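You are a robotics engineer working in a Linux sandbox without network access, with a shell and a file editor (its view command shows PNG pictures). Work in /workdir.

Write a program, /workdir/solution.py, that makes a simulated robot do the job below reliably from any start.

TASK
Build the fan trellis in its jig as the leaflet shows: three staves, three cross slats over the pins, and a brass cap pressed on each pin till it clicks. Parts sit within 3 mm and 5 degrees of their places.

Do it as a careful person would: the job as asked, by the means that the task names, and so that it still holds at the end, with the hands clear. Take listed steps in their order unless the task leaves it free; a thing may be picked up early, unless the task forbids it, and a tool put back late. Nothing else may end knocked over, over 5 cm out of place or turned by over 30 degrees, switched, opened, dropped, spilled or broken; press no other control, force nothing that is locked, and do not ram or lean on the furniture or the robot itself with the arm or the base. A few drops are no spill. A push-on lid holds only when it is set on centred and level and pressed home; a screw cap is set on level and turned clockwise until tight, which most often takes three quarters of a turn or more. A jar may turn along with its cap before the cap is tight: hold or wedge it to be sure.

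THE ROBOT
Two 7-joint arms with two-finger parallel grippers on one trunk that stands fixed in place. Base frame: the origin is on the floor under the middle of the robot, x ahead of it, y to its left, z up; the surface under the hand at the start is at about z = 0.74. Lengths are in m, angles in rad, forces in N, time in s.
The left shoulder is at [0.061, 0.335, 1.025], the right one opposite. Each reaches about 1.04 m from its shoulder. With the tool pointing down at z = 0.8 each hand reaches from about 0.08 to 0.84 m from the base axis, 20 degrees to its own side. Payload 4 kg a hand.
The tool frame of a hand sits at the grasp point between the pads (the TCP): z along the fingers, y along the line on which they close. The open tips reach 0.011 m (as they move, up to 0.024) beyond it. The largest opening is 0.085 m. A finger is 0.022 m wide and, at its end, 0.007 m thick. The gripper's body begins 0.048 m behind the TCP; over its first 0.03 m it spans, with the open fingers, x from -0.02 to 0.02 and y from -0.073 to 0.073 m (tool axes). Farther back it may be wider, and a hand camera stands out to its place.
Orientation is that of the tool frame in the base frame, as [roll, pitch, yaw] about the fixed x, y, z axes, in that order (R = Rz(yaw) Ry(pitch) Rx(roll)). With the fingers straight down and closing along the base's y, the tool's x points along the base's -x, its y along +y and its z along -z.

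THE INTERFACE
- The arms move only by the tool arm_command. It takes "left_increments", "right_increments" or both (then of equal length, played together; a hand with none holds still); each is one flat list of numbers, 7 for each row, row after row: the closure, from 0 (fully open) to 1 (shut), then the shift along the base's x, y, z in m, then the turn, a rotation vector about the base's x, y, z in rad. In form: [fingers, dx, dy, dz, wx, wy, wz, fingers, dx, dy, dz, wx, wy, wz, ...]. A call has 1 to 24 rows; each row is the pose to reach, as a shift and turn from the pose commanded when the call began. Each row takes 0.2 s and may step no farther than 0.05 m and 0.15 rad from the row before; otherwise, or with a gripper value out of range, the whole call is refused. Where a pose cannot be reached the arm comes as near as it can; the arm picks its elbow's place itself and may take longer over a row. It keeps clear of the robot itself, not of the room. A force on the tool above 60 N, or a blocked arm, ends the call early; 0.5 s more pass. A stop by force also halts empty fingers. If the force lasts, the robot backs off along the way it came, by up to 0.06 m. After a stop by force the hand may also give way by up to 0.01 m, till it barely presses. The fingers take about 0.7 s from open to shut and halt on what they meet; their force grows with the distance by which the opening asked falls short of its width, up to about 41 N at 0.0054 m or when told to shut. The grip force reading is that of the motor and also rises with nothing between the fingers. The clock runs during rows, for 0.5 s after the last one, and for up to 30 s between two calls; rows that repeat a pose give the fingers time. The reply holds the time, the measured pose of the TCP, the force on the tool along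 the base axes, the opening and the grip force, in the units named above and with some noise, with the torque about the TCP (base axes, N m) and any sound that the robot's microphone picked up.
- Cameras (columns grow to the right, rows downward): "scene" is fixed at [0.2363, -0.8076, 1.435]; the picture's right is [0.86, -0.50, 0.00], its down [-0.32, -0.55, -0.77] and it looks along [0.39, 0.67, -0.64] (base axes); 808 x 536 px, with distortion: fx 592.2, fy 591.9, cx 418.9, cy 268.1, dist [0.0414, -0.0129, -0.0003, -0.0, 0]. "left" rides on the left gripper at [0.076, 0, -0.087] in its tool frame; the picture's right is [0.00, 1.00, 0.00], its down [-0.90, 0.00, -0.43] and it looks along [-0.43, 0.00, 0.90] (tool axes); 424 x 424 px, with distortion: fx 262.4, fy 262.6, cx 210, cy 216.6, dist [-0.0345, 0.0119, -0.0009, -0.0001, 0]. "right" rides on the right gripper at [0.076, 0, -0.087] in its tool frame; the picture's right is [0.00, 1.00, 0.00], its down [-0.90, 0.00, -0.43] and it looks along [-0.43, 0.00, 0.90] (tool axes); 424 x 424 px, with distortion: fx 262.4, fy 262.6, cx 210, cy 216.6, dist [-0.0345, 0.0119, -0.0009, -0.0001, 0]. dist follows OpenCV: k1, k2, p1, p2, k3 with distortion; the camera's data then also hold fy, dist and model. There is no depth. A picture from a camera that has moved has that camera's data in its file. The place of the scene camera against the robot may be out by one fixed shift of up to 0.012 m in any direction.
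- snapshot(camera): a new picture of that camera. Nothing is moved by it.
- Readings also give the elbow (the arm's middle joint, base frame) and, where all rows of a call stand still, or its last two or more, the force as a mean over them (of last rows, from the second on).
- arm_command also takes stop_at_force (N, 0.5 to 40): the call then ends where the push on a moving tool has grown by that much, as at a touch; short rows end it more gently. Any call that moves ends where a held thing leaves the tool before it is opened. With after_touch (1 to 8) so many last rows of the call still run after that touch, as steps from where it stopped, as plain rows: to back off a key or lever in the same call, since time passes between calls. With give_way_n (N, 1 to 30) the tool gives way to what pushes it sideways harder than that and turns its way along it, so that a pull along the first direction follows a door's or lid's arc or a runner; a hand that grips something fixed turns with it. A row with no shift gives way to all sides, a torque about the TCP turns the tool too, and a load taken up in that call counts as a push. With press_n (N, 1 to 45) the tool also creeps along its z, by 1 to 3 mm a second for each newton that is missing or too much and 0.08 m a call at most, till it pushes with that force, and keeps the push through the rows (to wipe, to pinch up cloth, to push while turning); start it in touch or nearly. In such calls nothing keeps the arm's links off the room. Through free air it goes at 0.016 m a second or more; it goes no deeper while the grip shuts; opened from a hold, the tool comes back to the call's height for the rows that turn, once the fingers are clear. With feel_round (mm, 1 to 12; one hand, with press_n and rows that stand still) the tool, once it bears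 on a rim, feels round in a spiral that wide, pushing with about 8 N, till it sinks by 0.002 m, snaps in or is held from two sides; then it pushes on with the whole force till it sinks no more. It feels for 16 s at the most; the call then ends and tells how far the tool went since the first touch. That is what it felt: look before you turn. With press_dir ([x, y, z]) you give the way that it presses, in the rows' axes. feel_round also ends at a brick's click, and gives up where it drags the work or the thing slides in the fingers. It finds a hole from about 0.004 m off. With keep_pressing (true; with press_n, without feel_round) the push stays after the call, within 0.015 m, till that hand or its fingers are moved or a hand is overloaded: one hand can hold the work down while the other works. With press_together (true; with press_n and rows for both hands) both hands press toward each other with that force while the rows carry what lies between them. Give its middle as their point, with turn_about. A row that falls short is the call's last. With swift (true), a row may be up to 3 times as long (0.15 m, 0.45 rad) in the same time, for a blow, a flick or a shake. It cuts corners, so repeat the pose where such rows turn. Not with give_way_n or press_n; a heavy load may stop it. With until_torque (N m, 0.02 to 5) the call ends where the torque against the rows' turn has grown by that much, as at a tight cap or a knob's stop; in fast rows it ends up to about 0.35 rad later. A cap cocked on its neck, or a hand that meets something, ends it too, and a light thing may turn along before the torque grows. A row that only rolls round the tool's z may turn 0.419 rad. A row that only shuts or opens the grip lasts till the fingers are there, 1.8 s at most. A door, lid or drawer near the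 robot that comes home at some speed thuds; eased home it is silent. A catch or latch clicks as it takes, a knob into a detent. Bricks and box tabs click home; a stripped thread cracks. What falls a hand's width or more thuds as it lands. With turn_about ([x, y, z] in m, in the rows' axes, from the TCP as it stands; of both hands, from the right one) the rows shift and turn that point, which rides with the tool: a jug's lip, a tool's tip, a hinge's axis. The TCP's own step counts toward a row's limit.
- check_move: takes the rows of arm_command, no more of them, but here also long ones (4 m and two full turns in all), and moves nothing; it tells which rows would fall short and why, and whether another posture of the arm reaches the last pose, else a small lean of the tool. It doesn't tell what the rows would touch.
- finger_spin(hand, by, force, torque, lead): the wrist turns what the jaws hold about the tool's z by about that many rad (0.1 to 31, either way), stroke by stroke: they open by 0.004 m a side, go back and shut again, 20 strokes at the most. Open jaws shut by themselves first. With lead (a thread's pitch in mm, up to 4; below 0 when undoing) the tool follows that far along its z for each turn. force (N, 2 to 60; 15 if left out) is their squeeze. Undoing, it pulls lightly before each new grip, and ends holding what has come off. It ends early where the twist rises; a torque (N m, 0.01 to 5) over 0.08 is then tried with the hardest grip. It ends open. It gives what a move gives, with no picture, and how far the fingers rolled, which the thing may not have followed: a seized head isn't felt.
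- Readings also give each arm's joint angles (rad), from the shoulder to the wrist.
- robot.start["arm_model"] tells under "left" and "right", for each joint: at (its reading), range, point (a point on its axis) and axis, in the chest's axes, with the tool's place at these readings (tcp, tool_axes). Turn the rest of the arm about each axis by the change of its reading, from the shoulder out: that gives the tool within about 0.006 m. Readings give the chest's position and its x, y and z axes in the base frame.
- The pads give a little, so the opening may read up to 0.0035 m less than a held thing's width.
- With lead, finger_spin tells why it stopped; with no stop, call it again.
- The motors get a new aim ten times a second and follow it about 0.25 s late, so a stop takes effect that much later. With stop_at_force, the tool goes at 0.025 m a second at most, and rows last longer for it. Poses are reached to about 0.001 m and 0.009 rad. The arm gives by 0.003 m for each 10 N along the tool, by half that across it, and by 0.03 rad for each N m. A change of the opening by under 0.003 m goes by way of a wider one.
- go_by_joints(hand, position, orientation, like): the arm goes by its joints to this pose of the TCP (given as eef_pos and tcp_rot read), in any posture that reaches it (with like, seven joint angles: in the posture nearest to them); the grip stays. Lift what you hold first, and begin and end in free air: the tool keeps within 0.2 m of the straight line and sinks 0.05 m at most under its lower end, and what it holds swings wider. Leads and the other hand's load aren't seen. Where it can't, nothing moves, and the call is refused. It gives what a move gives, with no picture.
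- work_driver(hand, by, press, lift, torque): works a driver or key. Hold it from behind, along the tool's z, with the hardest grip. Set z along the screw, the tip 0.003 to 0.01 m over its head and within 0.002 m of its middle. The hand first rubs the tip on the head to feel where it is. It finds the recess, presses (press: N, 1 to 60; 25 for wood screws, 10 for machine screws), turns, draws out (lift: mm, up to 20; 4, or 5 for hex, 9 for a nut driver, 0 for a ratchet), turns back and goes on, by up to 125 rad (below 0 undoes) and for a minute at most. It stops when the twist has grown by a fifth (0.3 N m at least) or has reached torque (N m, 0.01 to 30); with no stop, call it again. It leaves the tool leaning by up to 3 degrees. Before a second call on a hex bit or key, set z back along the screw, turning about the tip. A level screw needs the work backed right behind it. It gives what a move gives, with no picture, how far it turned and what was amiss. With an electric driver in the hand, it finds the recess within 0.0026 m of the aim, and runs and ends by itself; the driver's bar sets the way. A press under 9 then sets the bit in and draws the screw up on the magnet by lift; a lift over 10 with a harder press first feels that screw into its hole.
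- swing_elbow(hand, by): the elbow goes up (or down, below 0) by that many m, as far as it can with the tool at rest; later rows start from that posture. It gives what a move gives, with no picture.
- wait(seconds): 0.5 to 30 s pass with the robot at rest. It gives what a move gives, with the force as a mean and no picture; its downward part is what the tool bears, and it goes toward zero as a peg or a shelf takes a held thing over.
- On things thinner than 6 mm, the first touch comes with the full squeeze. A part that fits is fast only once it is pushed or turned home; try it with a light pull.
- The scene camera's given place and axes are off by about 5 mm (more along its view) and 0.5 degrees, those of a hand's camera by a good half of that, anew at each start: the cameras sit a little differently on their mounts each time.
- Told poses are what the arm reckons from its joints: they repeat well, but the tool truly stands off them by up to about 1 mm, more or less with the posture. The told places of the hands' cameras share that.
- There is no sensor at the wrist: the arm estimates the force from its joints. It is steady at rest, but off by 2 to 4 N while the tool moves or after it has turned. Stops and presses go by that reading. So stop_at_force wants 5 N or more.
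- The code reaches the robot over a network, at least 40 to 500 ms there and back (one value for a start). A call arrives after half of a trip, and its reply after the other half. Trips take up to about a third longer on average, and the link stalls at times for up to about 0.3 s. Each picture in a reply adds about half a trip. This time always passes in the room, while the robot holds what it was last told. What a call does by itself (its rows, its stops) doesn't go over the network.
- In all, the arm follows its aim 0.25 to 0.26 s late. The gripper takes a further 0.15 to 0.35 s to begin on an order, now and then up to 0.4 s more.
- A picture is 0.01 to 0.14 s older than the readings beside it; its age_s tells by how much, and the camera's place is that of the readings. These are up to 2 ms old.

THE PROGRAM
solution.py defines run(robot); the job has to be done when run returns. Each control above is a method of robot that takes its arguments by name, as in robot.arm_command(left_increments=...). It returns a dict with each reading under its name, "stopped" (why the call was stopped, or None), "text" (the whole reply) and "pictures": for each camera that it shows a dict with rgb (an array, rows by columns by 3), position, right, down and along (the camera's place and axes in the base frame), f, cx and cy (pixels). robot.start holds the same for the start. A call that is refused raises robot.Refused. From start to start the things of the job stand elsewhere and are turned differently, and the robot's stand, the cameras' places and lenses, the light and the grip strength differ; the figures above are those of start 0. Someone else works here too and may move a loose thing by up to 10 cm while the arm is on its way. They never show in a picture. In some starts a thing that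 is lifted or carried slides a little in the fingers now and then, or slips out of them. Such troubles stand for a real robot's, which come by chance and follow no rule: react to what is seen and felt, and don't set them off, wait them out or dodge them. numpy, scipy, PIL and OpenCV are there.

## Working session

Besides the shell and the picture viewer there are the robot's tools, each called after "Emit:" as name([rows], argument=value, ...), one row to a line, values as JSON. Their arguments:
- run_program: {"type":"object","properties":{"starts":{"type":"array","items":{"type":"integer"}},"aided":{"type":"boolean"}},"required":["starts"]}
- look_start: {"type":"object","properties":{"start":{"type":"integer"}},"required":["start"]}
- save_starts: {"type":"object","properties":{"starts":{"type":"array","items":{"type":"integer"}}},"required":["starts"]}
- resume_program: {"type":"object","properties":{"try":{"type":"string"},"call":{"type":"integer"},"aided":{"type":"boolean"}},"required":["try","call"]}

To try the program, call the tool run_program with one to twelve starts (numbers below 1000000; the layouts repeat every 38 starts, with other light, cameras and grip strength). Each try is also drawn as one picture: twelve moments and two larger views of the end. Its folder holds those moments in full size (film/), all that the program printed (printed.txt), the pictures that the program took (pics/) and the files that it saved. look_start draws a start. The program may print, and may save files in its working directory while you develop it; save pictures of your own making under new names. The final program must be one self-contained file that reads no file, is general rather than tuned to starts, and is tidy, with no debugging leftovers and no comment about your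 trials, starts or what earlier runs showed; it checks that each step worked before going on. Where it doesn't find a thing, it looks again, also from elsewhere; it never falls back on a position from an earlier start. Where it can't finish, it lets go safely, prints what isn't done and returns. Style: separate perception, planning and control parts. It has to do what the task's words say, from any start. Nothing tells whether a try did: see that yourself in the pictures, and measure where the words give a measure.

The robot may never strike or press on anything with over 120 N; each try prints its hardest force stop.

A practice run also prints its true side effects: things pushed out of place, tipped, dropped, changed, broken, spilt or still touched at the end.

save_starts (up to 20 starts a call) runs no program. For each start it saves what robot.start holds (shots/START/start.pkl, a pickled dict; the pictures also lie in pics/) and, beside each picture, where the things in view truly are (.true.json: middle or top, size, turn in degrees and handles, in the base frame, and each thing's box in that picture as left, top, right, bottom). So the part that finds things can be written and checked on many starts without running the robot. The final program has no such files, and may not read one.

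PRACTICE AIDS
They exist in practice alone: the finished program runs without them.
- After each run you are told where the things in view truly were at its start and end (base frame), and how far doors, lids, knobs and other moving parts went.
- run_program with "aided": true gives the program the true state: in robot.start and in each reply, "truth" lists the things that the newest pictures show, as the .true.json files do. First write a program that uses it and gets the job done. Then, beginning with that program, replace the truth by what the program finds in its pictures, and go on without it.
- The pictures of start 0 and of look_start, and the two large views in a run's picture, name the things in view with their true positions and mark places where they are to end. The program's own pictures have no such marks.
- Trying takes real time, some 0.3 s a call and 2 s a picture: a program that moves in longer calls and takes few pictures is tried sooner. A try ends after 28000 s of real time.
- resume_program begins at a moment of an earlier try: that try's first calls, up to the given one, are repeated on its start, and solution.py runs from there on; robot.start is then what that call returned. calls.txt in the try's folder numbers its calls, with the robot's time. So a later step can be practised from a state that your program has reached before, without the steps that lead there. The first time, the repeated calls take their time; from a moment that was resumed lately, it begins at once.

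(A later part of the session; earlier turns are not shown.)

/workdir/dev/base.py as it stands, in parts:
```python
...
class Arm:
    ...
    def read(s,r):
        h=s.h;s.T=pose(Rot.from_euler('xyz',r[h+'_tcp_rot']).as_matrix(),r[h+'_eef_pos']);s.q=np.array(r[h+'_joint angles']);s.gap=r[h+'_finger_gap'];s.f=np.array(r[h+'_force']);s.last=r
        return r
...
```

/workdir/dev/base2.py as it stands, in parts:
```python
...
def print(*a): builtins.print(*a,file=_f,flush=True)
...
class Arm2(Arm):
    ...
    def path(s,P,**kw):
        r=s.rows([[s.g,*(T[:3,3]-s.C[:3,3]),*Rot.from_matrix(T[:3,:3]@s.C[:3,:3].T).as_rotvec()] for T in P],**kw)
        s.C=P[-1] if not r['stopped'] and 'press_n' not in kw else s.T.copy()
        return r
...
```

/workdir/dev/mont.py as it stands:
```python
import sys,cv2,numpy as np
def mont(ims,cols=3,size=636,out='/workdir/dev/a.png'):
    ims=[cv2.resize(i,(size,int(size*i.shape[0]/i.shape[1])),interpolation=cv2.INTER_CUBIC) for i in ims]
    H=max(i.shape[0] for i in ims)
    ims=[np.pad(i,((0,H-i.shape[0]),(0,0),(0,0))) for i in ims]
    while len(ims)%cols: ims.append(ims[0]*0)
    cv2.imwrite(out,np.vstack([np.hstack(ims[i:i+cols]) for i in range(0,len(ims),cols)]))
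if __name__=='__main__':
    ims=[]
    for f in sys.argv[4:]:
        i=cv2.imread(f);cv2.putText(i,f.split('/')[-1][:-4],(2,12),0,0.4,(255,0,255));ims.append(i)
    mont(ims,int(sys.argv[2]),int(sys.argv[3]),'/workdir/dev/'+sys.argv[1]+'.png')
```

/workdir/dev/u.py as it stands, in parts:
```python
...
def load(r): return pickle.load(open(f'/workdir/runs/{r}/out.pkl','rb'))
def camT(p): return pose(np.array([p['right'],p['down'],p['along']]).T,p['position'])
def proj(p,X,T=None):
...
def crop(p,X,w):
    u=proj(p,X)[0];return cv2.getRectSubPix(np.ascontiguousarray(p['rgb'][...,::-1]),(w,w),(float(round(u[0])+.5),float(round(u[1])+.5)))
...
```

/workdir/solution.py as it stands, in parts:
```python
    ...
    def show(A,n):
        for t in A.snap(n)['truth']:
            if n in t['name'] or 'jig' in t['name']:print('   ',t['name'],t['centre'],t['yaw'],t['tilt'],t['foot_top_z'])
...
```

View /workdir/dev/a.png

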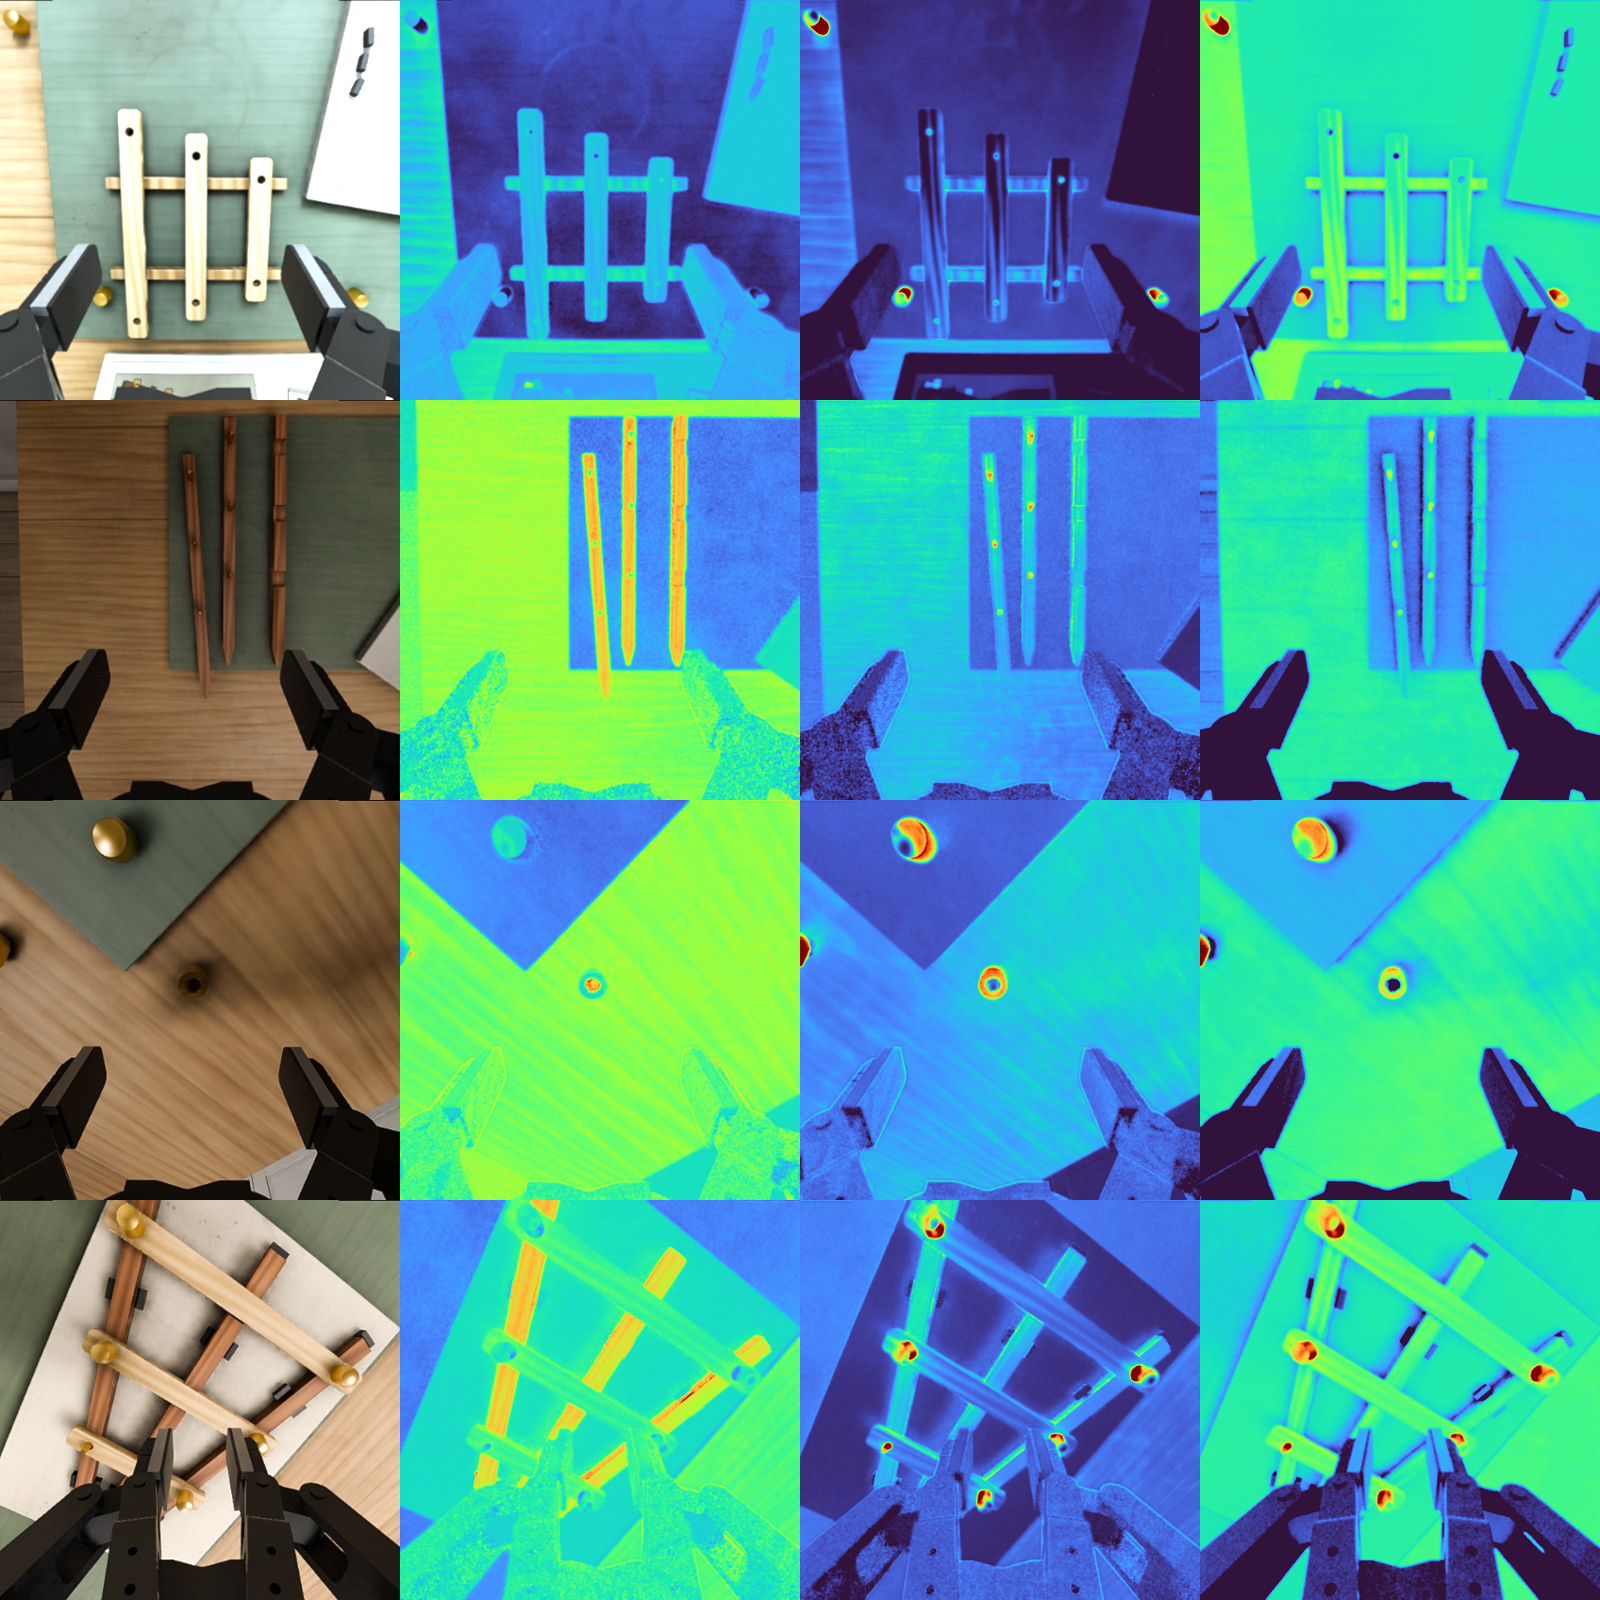

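```bash
mkdir -p /workdir/src; cd /workdir; cat > src/10_head.py <<'E'
"""Builds the fan trellis in its jig: notched stave, pinned staves, cross slats, brass caps.

GEOMETRY    poses, and the shapes of the kit's parts and of the gripper
PERCEPTION  finds the parts in the hand cameras' pictures and fits their poses to the edges seen
PLANNING    arm kinematics, viewpoints, grasps and free spots
CONTROL     moves, guarded contacts, and the checked steps of the job

Lengths are in metres and angles in radians; shapes alone are written in millimetres.
"""
import itertools
from dataclasses import dataclass
from functools import lru_cache

import cv2
import numpy as np
from scipy.spatial import ConvexHull
from scipy.spatial.transform import Rotation

E
cat > src/20_geometry.py <<'E'
# ==================================================================================================
# GEOMETRY
# ==================================================================================================

MM = 1e-3
DEG = np.pi / 180
UP = np.array([0.0, 0.0, 1.0])


def rot(x=0.0, y=0.0, z=0.0):
    return cv2.Rodrigues(np.array([x, y, z], float))[0]


def rotvec(matrix):
    return Rotation.from_matrix(matrix).as_rotvec()


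def frame(axes=np.eye(3), origin=(0.0, 0.0, 0.0)):
    pose = np.eye(4)
    pose[:3, :3], pose[:3, 3] = axes, origin
    return pose


def shift(x=0.0, y=0.0, z=0.0):
    return frame(origin=(x, y, z))


def turn(x=0.0, y=0.0, z=0.0):
    return frame(rot(x, y, z))


def inverse(pose):
    return frame(pose[:3, :3].T, -pose[:3, :3].T @ pose[:3, 3])


def carry(pose, points):
    return np.asarray(points) @ pose[:3, :3].T + pose[:3, 3]


def offset(start, end):
    """Shift and rotation vector that lead from one pose to another, in the first one's axes."""
    step = inverse(start) @ end
    return np.r_[step[:3, 3], rotvec(step[:3, :3])]


def nudged(pose, step):
    return pose @ frame(rot(*step[3:]), step[:3])


def heading_of(pose):
    return np.arctan2(pose[1, 0], pose[0, 0])


def norm(vectors):
    return np.sqrt(np.sum(np.square(vectors), axis=-1))


def unit(vectors):
    return vectors / np.maximum(norm(vectors), 1e-12)[..., None]


def swing(start, end):
    """Rotation vector of the shortest turn from one direction to another."""
    axis = np.cross(start, end)
    return unit(axis) * np.arctan2(norm(axis), start @ end)


def box(xs, ys, zs):
    return np.array(list(itertools.product(xs, ys, zs)), float) * MM


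def prism(outline, zs):
    return np.array([(x, y, z) for z in zs for x, y in outline], float) * MM


def lathe(profile, x=0.0, sides=20):
    """Points of a round thing about an upright axis, from (radius, height) pairs."""
    angles = (np.arange(sides) + 0.5) * 2 * np.pi / sides
    return np.array([(x + r * np.cos(a), r * np.sin(a), z) for r, z in profile for a in angles]) * MM


class Solid:
    """A convex piece of a shape."""

    def __init__(self, points, material):
        self.hull = ConvexHull(points)
        self.points, self.material = points, material
        self.planes = np.unique(self.hull.equations.round(6), axis=0)
        self.middle = (points.min(0) + points.max(0)) / 2
        self.radius = norm(points - self.middle).max()

    def creases(self):
        """Each edge's two ends and the normals of the two faces that meet there."""
        normals = self.hull.equations[:, :3]
        for face, neighbours in enumerate(self.hull.neighbors):
            for corner, other in enumerate(neighbours):
                if other > face and normals[face] @ normals[other] < 0.9999:
                    ends = self.points[np.delete(self.hull.simplices[face], corner)]
                    yield ends[0], ends[1], normals[face], normals[other]

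    def distance(self, points):
        """How far points lie outside the solid at least; negative inside."""
        return (points @ self.planes[:, :3].T + self.planes[:, 3]).max(-1)

    def entry(self, eye, rays):
        """How far each unit ray from the eye goes before it enters; infinite if it misses."""
        reach = np.full(len(rays), np.inf)
        centre = self.middle - eye
        near = np.flatnonzero(centre @ centre - (rays @ centre) ** 2 < self.radius ** 2)
        if len(near):
            slope = self.planes[:, :3] @ rays[near].T + 1e-15
            cross = -(self.planes[:, :3] @ eye + self.planes[:, 3])[:, None] / slope
            enter = np.where(slope < 0, cross, 0).max(0)
            leave = np.where(slope > 0, cross, np.inf).min(0)
            reach[near] = np.where(enter < leave, enter, np.inf)
        return reach


class Shape:
    """Convex solids and flat rims (of holes, of a plate), with sample points along all edges."""

    def __init__(self, name, solids, rims=(), spacing=2 * MM):
        self.name, self.solids = name, solids
        edges = [(a, b, m, n, m + n, solid.material, index)
                 for index, solid in enumerate(solids) if solid.material is not None
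                 for a, b, m, n in solid.creases()]
        for loop, material in rims:
            edges += [(a, b, UP, -UP, np.cross(b - a, UP), material, -1)
                      for a, b in zip(loop, np.roll(loop, -1, axis=0))]
        rows = [np.zeros((0, 18))]
        for a, b, m, n, outward, material, index in edges:
            length = norm(b - a)
            count = int(np.ceil(length / (spacing if length < 30 * MM else 2 * spacing)))
            points = a + np.outer((np.arange(count) + 0.5) / count, b - a)
            shared = np.r_[(b - a) / count, m, n, outward, material, index, 0]
            rows.append(np.c_[points, np.tile(shared, (count, 1))])
        table = np.vstack(rows)
        self.samples, self.spans, self.faces_a, self.faces_b, self.outward = np.split(table[:, :15], 5, 1)
        self.materials, self.owners = table[:, 15].astype(int), table[:, 16].astype(int)
        self.corners = np.vstack([solid.points for solid in solids])


class Body:
    """A shape at a pose: in the base frame, on another body, or in the tool frame of a hand."""

    def __init__(self, shape, local, parent=None, hand=None):
        self.shape, self.local, self.parent, self.hand = shape, local, parent, hand

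    @property
    def pose(self):
        return self.parent.pose @ self.local if self.parent else self.local

    @property
    def place(self):
        return self.pose[:3, 3]


DARK, WHITE, REDWOOD, PINE, BRASS, BORE = range(6)

TABLE_Z = 0.74
BOARD_Z = TABLE_Z + 9 * MM
BOARD_SIZE = (0.32, 0.84)
JIG_SIZE = (0.34, 0.23)
JIG_THICKNESS = 12 * MM
FAN_ANGLE = 14 * DEG
PIN_XS = (-40, 40, 120)
PIN_TOP = 24 * MM


def stave_slot(side):
    """Where the middle of a stave's bar lies in the jig; the jig's origin is on its top face."""
    return shift(-0.15, side * 0.02, 6 * MM) @ turn(z=side * FAN_ANGLE) @ shift(0.15)


def pin_place(side, row):
    return carry(stave_slot(side), (PIN_XS[row] * MM, 0, 0))[:2]


def slat_slot(row):
    return shift(pin_place(1, row)[0], 0, 16 * MM) @ turn(z=np.pi / 2)


def cap_slot(side, row):
    return shift(*pin_place(side, row), 27.5 * MM)


def make_jig():
    def block(length, inner, thickness):
        return np.vstack([box((-length / 2, length / 2), (inner, inner + thickness), (0, 4.5)),
                          box((-length / 2, length / 2), (inner + 2, inner + thickness), (7,))])

    solids = [Solid(box((-170, 170), (-115, 115), (-12, 0)), None)]
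    for side in (-1, 0, 1):
        blocks = [(shift(x * MM) @ turn(z=angle), block(14, 7.6, 5))
                  for x in (-90, 80) for angle in (0, np.pi)]
        blocks += [(turn(z=np.pi / 2), block(10, 150.6, 5)), (turn(z=-np.pi / 2), block(12, 150.6, 5))]
        solids += [Solid(carry(stave_slot(side) @ shift(z=-6 * MM) @ pose, points), DARK)
                   for pose, points in blocks]
    rim = prism([(169.5, 114.5), (-169.5, 114.5), (-169.5, -114.5), (169.5, -114.5)], (0,))
    return Shape("jig", solids, [(rim, WHITE)])


def stave_outline(end):
    return [(-150, -2), (-128, -7), (end, -7), (end, 7), (-128, 7), (-150, 2)]


def make_pinned_stave():
    pins = [Solid(lathe([(2.5, 6), (2.5, 22.5), (1.5, 24)], x, 12), BRASS) for x in PIN_XS]
    return Shape("pinned stave", [Solid(prism(stave_outline(150), (-6, 6)), REDWOOD)] + pins)


def make_notched_stave():
    cuts = [pin_place(1, row)[0] / MM + side * 10 for row in range(3) for side in (-1, 1)] + [150]
    pieces = [prism(stave_outline(150), (-6, 6)), prism(stave_outline(cuts[0]), (5, 11))]
    pieces += [box(ends, (-7, 7), (5, 11)) for ends in zip(cuts[1::2], cuts[2::2])]
    return Shape("notched stave", [Solid(piece, REDWOOD) for piece in pieces])


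def make_slat(row):
    hole = pin_place(1, row)[1] / MM
    outline = [(sx * (hole + x), sy * y) for x, y in ((15, 9), (17.2, 8.2), (18, 6))
               for sx in (-1, 1) for sy in (-1, 1)]
    rims = [(lathe([(3.5, z)], x, 16), BORE) for x in (-hole, hole) for z in (-4, 4)]
    name = ("short", "medium", "long")[row] + " slat"
    return Shape(name, [Solid(prism(outline, (-4, 4)), PINE)], rims)


def make_cap():
    profile = [(7.5, -7.5), (7.5, 1.5), (6.5, 5.5), (3.5, 7.0), (0.5, 7.5)]
    return Shape("cap", [Solid(lathe(profile), BRASS)], [(lathe([(3.8, -7.5)]), BORE)], 1.5 * MM)


def make_board():
    rails = [Solid(box((x - 5, x + 5), (-362, -208), (0, 8)), PINE) for x in (2, 84)]
    return Shape("board", [Solid(box((-160, 160), (-420, 420), (-9, 0)), None)] + rails)


JIG, BOARD, CAP = make_jig(), make_board(), make_cap()
PINNED, NOTCHED = make_pinned_stave(), make_notched_stave()
STAVES = (NOTCHED, PINNED)
SLATS = tuple(make_slat(row) for row in range(3))

FULL_GAP = 0.085
CAMERA_MOUNT = frame(rot(y=-25.5 * DEG) @ rot(z=np.pi / 2), (0.0763, 0.0, -0.0872))


def tip_reach(gap):
    """How far the finger tips stand beyond the TCP; the fingers swing on links as they open."""
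    return 0.024 - 0.0572 + np.sqrt(0.0572 ** 2 - (gap / 2 - 0.0055) ** 2)


@lru_cache(maxsize=None)
def make_gripper(gap):
    """The gripper in its tool frame: two pads with true edges, then roomy hulls for the rest."""
    y, tip = gap / 2 / MM, tip_reach(gap) / MM
    pad = np.vstack([box((-11, 11), (y, y + 5.5), (tip - 37.5, tip - 3)),
                     box((-10.1, 10.1), (y, y + 5.5), (tip - 0.9,)),
                     box((-8, 8), (y, y + 5.5), (tip,))])
    back = np.vstack([box((-7.5, 7.5), (y + 4, y + 7), (tip - 2,)),
                      box((-7.5, 7.5), (y + 4, y + 12), (tip - 9,)),
                      box((-7.5, 7.5), (y + 4, y + 14), (tip - 40,))])
    knuckle = np.vstack([box((-14, 14), (y - 1, y + 15), (tip - 37,)),
                         box((-20, 20), (y - 1, y + 15), (tip - 58,)),
                         box((-20, 20), (5, 21), (-82,))])
    link = np.vstack([box((-14, 14), (y + 10, y + 28), (tip - 41,)),
                      box((-14, 14), (y + 10, y + 50), (tip - 75, tip - 90))])
    sides = [[points * (1, sign, 1) for sign in (-1, 1)] for points in (pad, back, knuckle, link)]
    solids = [Solid(points, DARK) for points in sides[0]]
    solids += [Solid(points, None) for pair in sides[1:] for points in pair]
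    palm = np.vstack([box((-18, 18), (-24, 24), (-51,)), box((-38, 38), (-30, 30), (-80,))])
    return Shape("gripper", solids + [Solid(palm, None)])


E
cat > src/30_fit.py <<'E'
# ==================================================================================================
# PERCEPTION
# ==================================================================================================

RED, GOLD, LIGHT, GREY = range(4)

# How the four colour channels fall across the outline of each material, from inside to outside.
EDGE_FALL = np.array([[0, 0, -0.15, -0.25],
                      [0, -0.5, 0, 0.3],
                      [1.6, 0, 0, 0],
                      [0, 0.7, 0.3, 0],
                      [0, 0.5, 0.22, 0],
                      [0, 0, -0.15, -0.25]], np.float32)
FAINTEST_EDGE = 0.03


class Camera:
    """A hand camera's seat in the tool frame, as far as it is known."""

    def __init__(self, hand):
        self.hand, self.local, self.calibrated = hand, CAMERA_MOUNT, False


class View:
    """One picture of a hand camera, in colour channels that depend little on the light."""

    def __init__(self, picture, camera, gap):
        self.camera, self.gap = camera, round(gap, 4)
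        axes = np.array([picture["right"], picture["down"], picture["along"]]).T
        told = frame(Rotation.from_matrix(axes).as_matrix(), picture["position"])
        self.told = self.local = told @ inverse(CAMERA_MOUNT)
        self.focal = np.array([picture["f"], picture.get("fy", picture["f"])])
        self.centre = np.array([picture["cx"], picture["cy"]])
        self.distortion = picture.get("dist", np.zeros(5))
        rgb = cv2.GaussianBlur(np.asarray(picture["rgb"], np.float32), (0, 0), 0.7)
        r, g, b = cv2.split(np.log(rgb + 12))
        self.colours = cv2.merge([r - g - 0.25 * (g - b), g - b, g, rgb.mean(2) / 128])
        self.size = np.array(r.shape[::-1])
        self._open_area = (None, None)

    @property
    def eye(self):
        return self.local @ self.camera.local

    def pose_of(self, body):
        return self.local @ body.local if body.hand else body.pose

    def pixels(self, points):
        """Pixels of points in the camera's frame."""
        flat = points[..., :2] / np.maximum(points[..., 2:], 1e-3)
        x, y = np.clip(flat[..., 0], -1.5, 1.5), np.clip(flat[..., 1], -1.5, 1.5)
        k1, k2, p1, p2, k3 = self.distortion
        r2 = np.minimum(x * x + y * y, 1.6)
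        radial = 1 + r2 * (k1 + r2 * (k2 + r2 * k3))
        skew = np.stack([2 * p1 * x * y + p2 * (r2 + 2 * x * x), p1 * (r2 + 2 * y * y) + 2 * p2 * x * y], -1)
        return (flat * radial[..., None] + skew) * self.focal + self.centre

    def project(self, points):
        return self.pixels(carry(inverse(self.eye), points))

    def open_area(self):
        """Mask of the pixels that the gripper leaves free."""
        if self._open_area[0] is not self.camera.local:
            covered = np.zeros(self.size[::-1], np.uint8)
            for index, solid in enumerate(make_gripper(round(self.gap, 3)).solids):
                corners = self.pixels(carry(inverse(self.camera.local), solid.points))
                hull = cv2.convexHull(corners.round().astype(np.int32))
                cv2.fillConvexPoly(covered, hull, 1)
                cv2.polylines(covered, [hull], True, 1, 2 if index < 2 else 6)
            self._open_area = (self.camera.local, covered == 0)
        return self._open_area[1]

    def inside(self, pixels):
        return np.all((pixels > 4) & (pixels < self.size - 5), axis=-1)

    def shows(self, pixels):
        index = np.clip(pixels, 0, self.size - 1).round().astype(int)
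        return self.inside(pixels) & self.open_area()[index[..., 1], index[..., 0]]

    def sample(self, pixels):
        """Colours at a two-dimensional array of pixels."""
        return cv2.remap(self.colours, pixels.astype(np.float32), None, cv2.INTER_LINEAR,
                         borderMode=cv2.BORDER_REPLICATE)


class Outline:
    """The stretches of some bodies' outlines that one view should show."""

    def __init__(self, view, bodies, others):
        self.view, self.bodies = view, bodies
        to_camera = inverse(view.eye)
        columns = zip(*(self._silhouette(number, to_camera) for number in range(len(bodies))))
        body, local, point, side, span, material, solid = (np.concatenate(c) for c in columns)

        # An edge is of use if nothing hides either side and something else lies behind it.
        depth = np.tile(norm(point), 2)
        margin = side * (1.6 * point[:, 2:] / view.focal[0])
        rays = unit(np.vstack([point + margin, point - margin]))
        outer = np.arange(len(rays)) < len(point)
        bodies_twice, solids_twice, materials_twice = (np.tile(a, 2) for a in (body, solid, material))
        spoilt = np.zeros(len(rays), bool)
        for number, other in enumerate(bodies + [b for b in others if b not in bodies]):
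            back = inverse(to_camera @ view.pose_of(other))
            turned = rays @ back[:3, :3].T
            for index, piece in enumerate(other.shape.solids):
                entry = piece.entry(back[:3, 3], turned)
                alike = outer & (materials_twice == piece.material) & (entry < np.inf)
                own = (bodies_twice == number) & (solids_twice == index)
                spoilt |= ~own & ((entry < depth - 2.5 * MM) | alike)
        keep = ~(spoilt[outer] | spoilt[~outer])

        self.body, self.local, self.material, self.solid = body[keep], local[keep], material[keep], solid[keep]
        pixel = view.pixels(point[keep])
        along = view.pixels(point[keep] + span[keep]) - pixel
        across = unit(along[:, ::-1] * (1, -1))
        outward = view.pixels(point[keep] + margin[keep]) - pixel
        self.normal = across * np.sign(np.sum(across * outward, 1))[:, None]
        self.length = np.minimum(norm(along), 4.0)
        self.edge = self.strength = None

    def _silhouette(self, number, to_camera):
        body = self.bodies[number]
        shape, pose = body.shape, to_camera @ self.view.pose_of(body)
        sight = shape.samples - inverse(pose)[:3, 3]
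        index = np.flatnonzero(np.sum(sight * shape.faces_a, 1) * np.sum(sight * shape.faces_b, 1) < 0)
        pixel = self.view.pixels(carry(pose, shape.samples[index]))
        index = index[self.view.inside(pixel) if shape.name == "gripper" else self.view.shows(pixel)]
        side = unit(np.cross(shape.spans[index], sight[index]))
        side *= np.sign(np.sum(side * shape.outward[index], 1))[:, None]
        return (np.full(len(index), number), shape.samples[index], carry(pose, shape.samples[index]),
                side @ pose[:3, :3].T, shape.spans[index] @ pose[:3, :3].T,
                shape.materials[index], shape.owners[index])

    def points(self):
        poses = np.array([self.view.pose_of(body) for body in self.bodies])[self.body]
        return np.einsum("nij,nj->ni", poses[:, :3, :3], self.local) + poses[:, :3, 3]

    def search(self, reach):
        """Finds the picture's edge across each sample, at most `reach` pixels away."""
        pixel = self.view.project(self.points())
        steps = np.arange(-reach - 2, reach + 3)
        colours = self.view.sample(pixel[:, None] + steps[:, None] * self.normal[:, None])
        change = colours[:, :-2] - colours[:, 2:]
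        fall = np.einsum("nkc,nc->nk", change, EDGE_FALL[self.material])
        fall += np.abs(change[..., RED]) * (self.material == PINE)[:, None]
        middle = fall[:, 1:-1]
        peaks = np.where((middle >= fall[:, :-2]) & (middle > fall[:, 2:]) & (middle > FAINTEST_EDGE), middle, 0)
        best = np.argmax(peaks * np.exp(-0.7 * (steps[2:-2] / reach) ** 2), 1)
        rows = np.arange(len(best))
        before, at, after = (fall[rows, best + k] for k in range(3))
        fraction = np.clip((before - after) / np.minimum(2 * (before - 2 * at + after), -1e-9), -0.5, 0.5)
        self.edge = pixel + (steps[2:-2][best] + fraction)[:, None] * self.normal
        self.strength = np.minimum(peaks[rows, best] / (3 * FAINTEST_EDGE), 1)

    def misfit(self):
        """Points, their pixel distance outside the edges found, and its gradient in space."""
        points, eye = self.points(), self.view.eye
        seen = carry(inverse(eye), points)
        miss = np.sum((self.view.pixels(seen) - self.edge) * self.normal, 1)
        sideways = self.normal * self.view.focal / seen[:, 2:]
        gradient = np.c_[sideways, -np.sum(sideways * seen[:, :2], 1) / seen[:, 2]]
        return points, miss, gradient @ eye[:3, :3].T


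@dataclass
class Match:
    """For each outline sample of a fit: whose it is, its length in pixels, how well it is borne out."""
    bodies: list
    body: np.ndarray
    material: np.ndarray
    solid: np.ndarray
    local: np.ndarray
    length: np.ndarray
    support: np.ndarray

    def of(self, body):
        return self.body == self.bodies.index(body)

    def seen(self, which=slice(None)):
        return self.length[which].sum()

    def share(self, which=slice(None)):
        return (self.length * self.support)[which].sum() / (self.seen(which) + 5)


def slack(shifts, turns):
    """How far a pose may be off: mm along and degrees about its own axes."""
    return np.r_[np.broadcast_to(shifts, 3) * MM, np.broadcast_to(turns, 3) * DEG]


TOLD_POSE_SLACK = slack(0.25, 0.07)
BLOOM_SLACK = 0.4
EDGE_NOISE = 1.5


def fit(views, bodies, loose, others=(), reaches=(7, 4, 2, 2)):
    """Moves the `loose` bodies or cameras until the outlines of `bodies` lie on the views' edges.

    `loose` maps each to its expected pose and its slack. The told tool poses give a little too,
    and each material may look a little wider or narrower than it is. `others` only hide things.
    """
    loose = {**loose, **{view: (view.told, TOLD_POSE_SLACK) for view in views}}
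    column = {item: 6 * number for number, item in enumerate(loose)}
    count = 6 * len(loose)
    stiffness = np.concatenate([s for _, s in loose.values()] + [np.full(len(EDGE_FALL), BLOOM_SLACK)]) ** -2.0
    bloom = np.zeros(len(EDGE_FALL))

    def derivatives(outline, points, gradient):
        view, rows = outline.view, np.zeros((len(points), len(stiffness)))
        moment = np.cross(points, gradient)

        def add(item, pose, which, sign):
            if item in column and which.any():
                x, y, z = pose[:3, 3]
                about = moment[which] + gradient[which] @ np.array([[0, -z, y], [z, 0, -x], [-y, x, 0]])
                rows[which, column[item]:column[item] + 6] = sign * np.hstack(
                    [gradient[which] @ pose[:3, :3], about @ pose[:3, :3]])

        for number, body in enumerate(bodies):
            add(body, view.pose_of(body), outline.body == number, 1)
        for parent in {body.parent for body in bodies} - {None}:
            add(parent, parent.pose, np.array([b.parent is parent for b in bodies])[outline.body], 1)
        add(view, view.local, np.array([not b.hand for b in bodies])[outline.body], -1)
        add(view.camera, view.eye, outline.body >= 0, -1)
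        rows[np.arange(len(points)), count + outline.material] = 1
        return rows

    for reach in reaches:
        outlines = [o for o in (Outline(view, bodies, others) for view in views) if len(o.body)]
        for outline in outlines:
            outline.search(reach)
        for tolerance in (reach / 2, reach / 3):
            drift = np.concatenate([offset(expected, item.local) for item, (expected, _) in loose.items()] + [bloom])
            matrix, pull = np.diag(stiffness), stiffness * drift
            for outline in outlines:
                points, miss, gradient = outline.misfit()
                miss = miss + bloom[outline.material]
                weight = outline.length * outline.strength / (1 + (miss / tolerance) ** 2) / EDGE_NOISE ** 2
                rows = derivatives(outline, points, gradient)
                weighted = rows.T * (weight * (2 / reach) ** 2)
                matrix += weighted @ rows
                pull += weighted @ miss
            step = -np.linalg.solve(matrix, pull)
            bloom += step[count:]
            for item, start in column.items():
                item.local = nudged(item.local, step[start:start + 6])

    tables = [(np.zeros(0, int),) * 3 + (np.zeros((0, 3)), np.zeros(0), np.zeros(0))]
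    for o in outlines:
        miss = o.misfit()[1] + bloom[o.material]
        tables.append((o.body, o.material, o.solid, o.local, o.length, o.strength * np.exp(-(miss / 1.2) ** 2)))
    for view in views:
        view.local = view.told
    return Match(bodies, *(np.concatenate(c) for c in zip(*tables)))


E
cat > dev/v.py <<'E'
import os;os.environ['OPENBLAS_NUM_THREADS']='1'
import sys,glob,pickle,time;sys.path.insert(0,'/workdir/dev')
from mont import mont
for _f in sorted(glob.glob('/workdir/src/*.py')): exec(compile(open(_f).read(),_f,'exec'))
np.set_printoptions(precision=2,suppress=True,linewidth=200)
def load(r): return pickle.load(open(f'/workdir/runs/{r}/out.pkl','rb'))
def mk(p,cam):
    v=View(p,cam,p['gap']);v.rgb=p['rgb'];v.p=p;return v
def draw(v,bodies,others=(),k=3,mask=True,crop=None):
    im=cv2.resize(np.ascontiguousarray(v.rgb[...,::-1]),None,fx=k,fy=k,interpolation=cv2.INTER_CUBIC)
    if mask:
        cs,_=cv2.findContours(cv2.resize((~v.open_area()).astype(np.uint8),None,fx=k,fy=k),cv2.RETR_LIST,cv2.CHAIN_APPROX_NONE);cv2.drawContours(im,cs,-1,(255,128,0),1)
    if bodies:
        o=Outline(v,list(bodies),others)
        for u in (v.project(o.points())+.5)*k-.5: cv2.circle(im,tuple(int(round(x)) for x in u),1,(255,0,255),-1)
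    if crop is not None:
        u=(v.project(np.array(crop[0]))+.5)*k;im=cv2.getRectSubPix(im,(crop[1]*k,)*2,tuple(float(x) for x in np.clip(u,0,423*k)))
    return im
E
cat > dev/t1.py <<'E'
exec(open('/workdir/dev/v.py').read())
ims=[];cal={}
for r in ['004_start33','004_start4','004_start9']:
  o=load(r)
  for h in ['left','right']:
    cam=Camera(h);V=[mk(p,cam) for p in o if p['tag']=='jig' and p['hand']==h]
    t=[t for t in V[0].p['truth'] if 'jig' in t['name']][0];T=shift(*t['centre'][:2],0.761)@turn(z=t['yaw']*DEG)
    J=Body(JIG,T);t0=time.time()
    m=fit(V,[J],{J:(T,slack(2,1)),cam:(CAMERA_MOUNT,slack(5,0.5))},reaches=(12,8,5,3,2,2))
    print(r,h,m.share(),m.share(m.material==DARK),offset(T,J.local)*1e3,'cam',(cam.local-CAMERA_MOUNT)[:3,3]*1e3,offset(CAMERA_MOUNT,cam.local)[3:]*1e3,time.time()-t0)
    cal[r,h]=(cam.local,J.local)
    if r=='004_start33':
        F=[mk(p,cam) for p in o if p['tag']=='finger' and p['hand']==h]
        for v in (F[0],F[2],F[4]): ims.append(draw(v,[J,Body(make_gripper(v.gap),np.eye(4),hand=h)])[600:])
pickle.dump(cal,open('dev/cal.pkl','wb'))
mont(ims[:4],2,950)
E
python3 dev/t1.py
```

```text
004_start33 left 0.7852300264117655 0.6272710074646658 [ 0.58 -0.01 -0.75 -5.03  4.53  1.77] cam [-2.62 -0.28  3.33] [-1.41  0.23 -4.17] 0.3057589530944824
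004_start33 right 0.7818623462203118 0.6147990564004936 [-0.04 -0.47 -0.99 -4.19  3.85 -1.36] cam [ 1.52  0.22 -3.06] [-4.69 -0.88  2.31] 0.23544812202453613
004_start4 left 0.7847544653691433 0.6077627253105733 [ 0.42  0.55 -0.36 -1.56  3.01 -5.06] cam [2.59 1.76 1.15] [-4.24  0.59 -3.2 ] 0.26689577102661133
004_start4 right 0.8001729533500852 0.6556684244904644 [ 0.32  0.66 -1.08 -0.98  2.58 -5.78] cam [0.23 2.56 1.8 ] [-2.57  4.33 -2.32] 0.2424917221069336
004_start9 left 0.7962607610732217 0.6536732047112049 [ 0.73  0.31 -0.6  -3.45  4.7   2.03] cam [-3.82 -0.61  6.1 ] [-1.53 -3.47 -0.21] 0.25896501541137695
004_start9 right 0.7027626661153034 0.5642623809422961 [ 2.29  1.71 -1.97  7.92 10.09  2.6 ] cam [ 0.26 -3.73  4.97] [ 6.02  7.4  -8.65] 0.1968376636505127
```

View /workdir/dev/a.png

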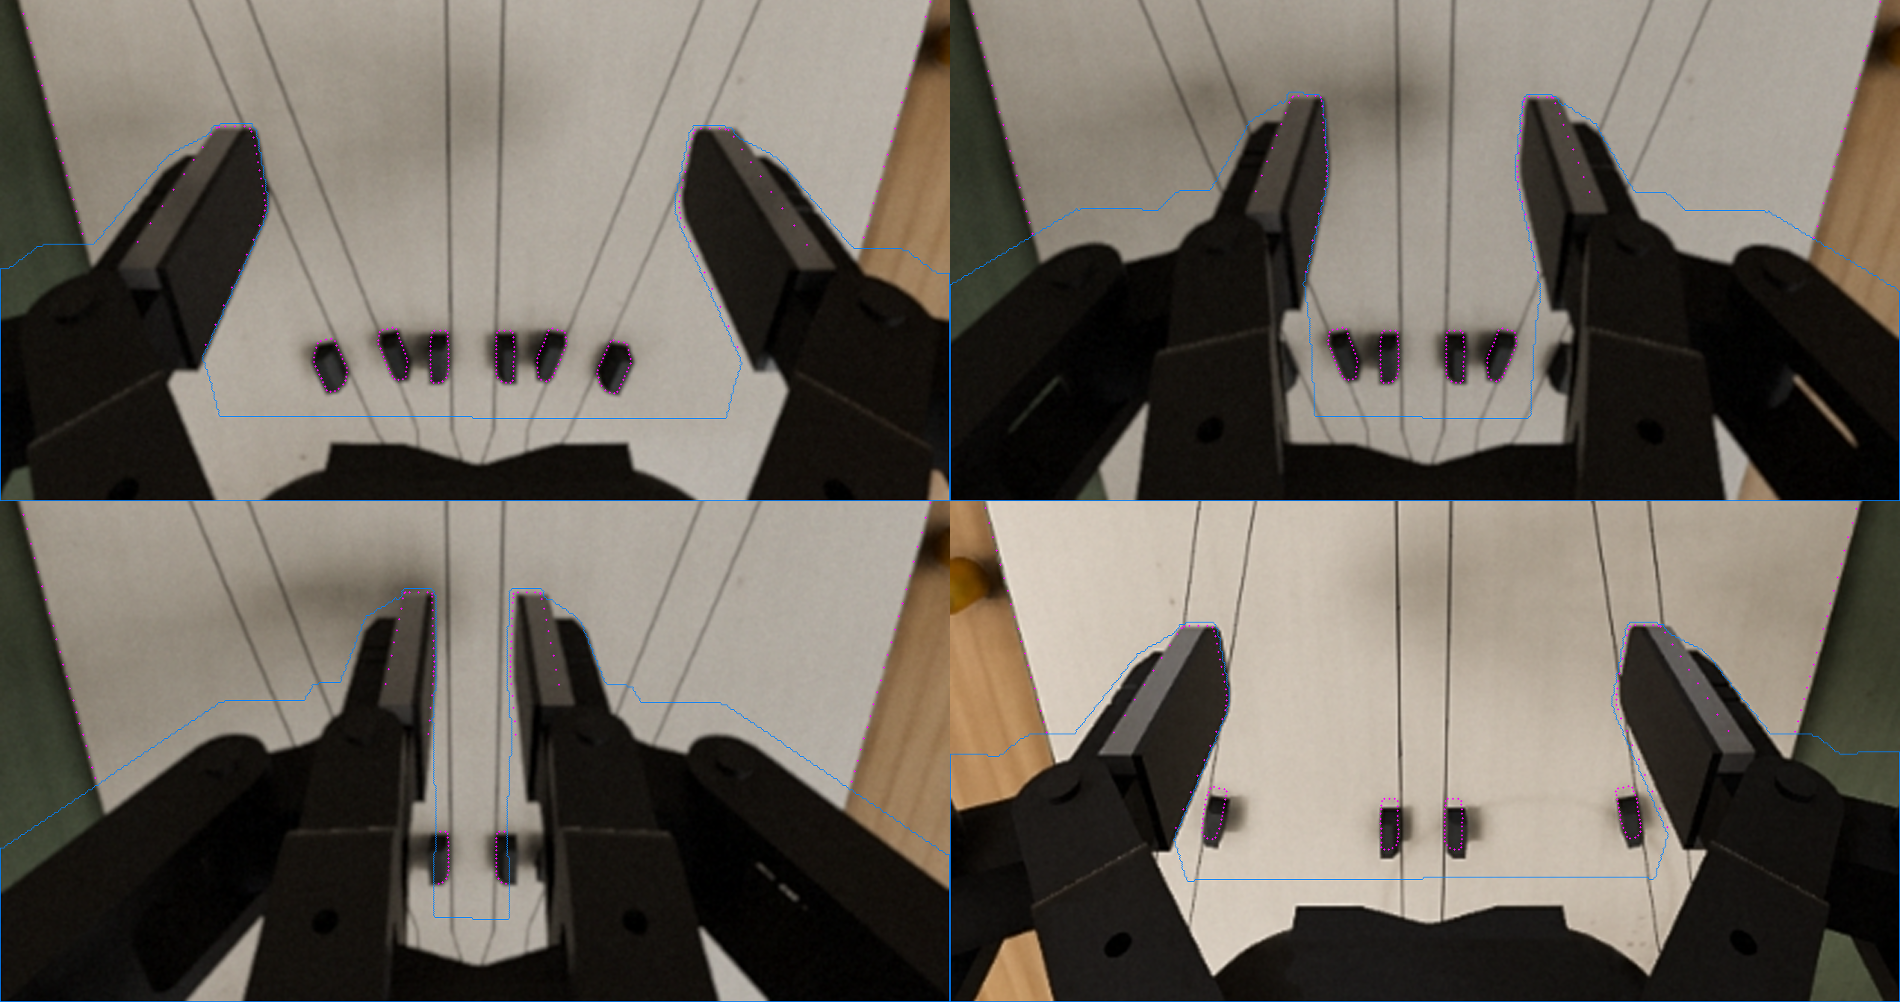

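```bash
cd /workdir; cat >> dev/v.py <<'E'
def tune(P,score,steps=(1.0,0.5,0.3),keys=None):
    for st in steps:
        for k in keys or list(P):
            x0=P[k];f=lambda x:score({**P,k:x})
            xs=[x0-st,x0,x0+st];ys=[f(x) for x in xs]
            for _ in range(4):
                if ys[0]>ys[1] and ys[0]>ys[2]: xs=[xs[0]-st]+xs[:2];ys=[f(xs[0])]+ys[:2]
                elif ys[2]>ys[1]: xs=xs[1:]+[xs[2]+st];ys=ys[1:]+[f(xs[2])]
            d=ys[0]-2*ys[1]+ys[2]
            P[k]=round(float(xs[1]+(np.clip(0.5*(ys[0]-ys[2])/d,-1,1)*st if d<0 else 0)),2)
        print(st,score(P),P,flush=True)
E
cat > dev/t2.py <<'E'
exec(open('/workdir/dev/v.py').read())
cal=pickle.load(open('dev/cal.pkl','rb'))
def mj(P):
    def block(length, inner, thickness):
        return np.vstack([box((-length / 2, length / 2), (inner, inner + thickness), (0, P['h']-P['cz'])),
                          box((-length / 2, length / 2), (inner + P['cy'], inner + thickness), (P['h'],))])
    solids = [Solid(box((-170, 170), (-115, 115), (-12, 0)), None)]
    for side in (-1, 0, 1):
        blocks = [(shift(x * MM) @ turn(z=angle), block(P['l'], P['i'], P['o']-P['i'])) for x in (P['x0'], P['x1']) for angle in (0, np.pi)]
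        blocks += [(turn(z=np.pi / 2), block(P['l0'], P['i0'], P['t'])), (turn(z=-np.pi / 2), block(P['l1'], P['i1'], P['t']))]
        S=shift(-0.15, side * P['y']*MM, 6 * MM) @ turn(z=side * P['a']/4*DEG) @ shift(0.15)
        solids += [Solid(carry(S @ shift(z=-6 * MM) @ pose, points), DARK) for pose, points in blocks]
    a,b=P['rx'],P['ry']
    return Shape("jig", solids, [(prism([(a,b), (-a,b), (-a,-b), (a,-b)], (P['rz'],)), WHITE)])
D=[]
for (r,h),(c,T) in cal.items():
    cam=Camera(h);D.append([cam,[mk(p,cam) for p in load(r) if p['tag']=='jig' and p['hand']==h],c,T,(r,h)])
def score(P,upd=False):
    S=mj(P);s=0
    for d in D:
        cam,V,c,T,k=d;cam.local=c;J=Body(S,T)
        m=fit(V,[J],{J:(T,slack(5,2)),cam:(CAMERA_MOUNT,slack(5,0.5))},reaches=(5,3,2,2) if upd else (3,2));s+=m.share()
        if upd:
            d[2]=cam.local;d[3]=J.local;cal[k]=(cam.local,J.local)
            print(k,round(m.share(),3),round(m.share(m.material==DARK),3),J.place*1e3,rotvec(J.local[:3,:3])/DEG,'cam',(cam.local-CAMERA_MOUNT)[:3,3]*1e3,offset(CAMERA_MOUNT,cam.local)[3:]*1e3)
    return s/len(D)
P=dict(x1=83,x0=-90,h=7,cz=2.5,cy=2,l=14,i=7.6,o=12.6,l0=10,l1=12,i0=150.6,i1=150.6,t=5,y=20,a=56,rx=169.5,ry=114.5,rz=0)
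for st in (1,0.5,0.4):
    score(P,True);tune(P,score,(st,))
score(P,True);pickle.dump(cal,open('dev/cal.pkl','wb'))
E
time python3 dev/t2.py | tail -15
```

```text
('004_start9', 'right') 0.94 0.896 [709.65  33.35 761.88] [  0.17   0.05 -91.09] cam [ 3.35 -2.36  2.16] [ 0.25  2.5  -3.71]
0.5 0.937547421240562 {'x1': 83.32, 'x0': -89.35, 'h': 7.34, 'cz': 2.88, 'cy': 2.29, 'l': 12.68, 'i': 7.73, 'o': 13.0, 'l0': 10.97, 'l1': 12.88, 'i0': 149.57, 'i1': 153.45, 't': 5.1, 'y': 19.68, 'a': 55.97, 'rx': 169.78, 'ry': 114.66, 'rz': -0.83}
('004_start33', 'left') 0.932 0.884 [624.94  40.3  761.16] [ -0.13   0.19 -89.95] cam [-2.45 -0.54  2.01] [-0.52  0.13 -3.5 ]
('004_start33', 'right') 0.932 0.887 [624.71  40.48 759.7 ] [ -0.06   0.19 -90.  ] cam [ 1.14 -0.41 -3.08] [-2.33  0.84  1.21]
('004_start4', 'left') 0.941 0.903 [590.48  30.35 761.02] [  0.01   0.14 -34.26] cam [2.32 2.02 1.04] [-3.08 -0.45 -4.07]
('004_start4', 'right') 0.929 0.892 [590.3   30.73 759.13] [ -0.     0.12 -34.25] cam [0.04 2.6  2.73] [-2.98  3.7  -3.99]
('004_start9', 'left') 0.943 0.904 [625.25  40.21 761.38] [ -0.07   0.1  -89.93] cam [-3.55 -0.84  4.75] [-1.03 -3.62  0.3 ]
('004_start9', 'right') 0.949 0.913 [709.57  33.42 762.07] [  0.15  -0.   -91.11] cam [ 3.44 -2.29  2.09] [-0.18  2.1  -3.54]
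0.4 0.9441944730310335 {'x1': 83.36, 'x0': -89.26, 'h': 7.31, 'cz': 2.92, 'cy': 2.29, 'l': 12.91, 'i': 7.57, 'o': 13.14, 'l0': 11.24, 'l1': 13.16, 'i0': 149.45, 'i1': 153.43, 't': 5.28, 'y': 19.66, 'a': 55.97, 'rx': 169.84, 'ry': 114.69, 'rz': -0.93}
('004_start33', 'left') 0.937 0.897 [624.95  40.34 761.23] [ -0.15   0.17 -89.95] cam [-2.48 -0.55  1.95] [-0.33  0.13 -3.45]
('004_start33', 'right') 0.938 0.901 [624.73  40.52 759.68] [ -0.06   0.17 -90.  ] cam [ 1.1  -0.48 -3.08] [-2.09  1.07  1.3 ]
('004_start4', 'left') 0.949 0.916 [590.47  30.37 761.01] [  0.01   0.13 -34.25] cam [2.3  2.06 1.06] [-2.93 -0.54 -4.34]
('004_start4', 'right') 0.937 0.904 [590.27  30.76 759.16] [ -0.01   0.1  -34.24] cam [0.02 2.6  2.71] [-2.82  3.68 -4.15]
('004_start9', 'left') 0.949 0.918 [625.25  40.25 761.46] [ -0.08   0.08 -89.93] cam [-3.58 -0.85  4.68] [-0.84 -3.61  0.28]
('004_start9', 'right') 0.956 0.928 [709.57  33.46 762.16] [  0.16  -0.03 -91.12] cam [ 3.47 -2.28  2.01] [-0.19  2.02 -3.5 ]
real	1m15.458s
user	1m14.807s
sys	0m0.281s
```

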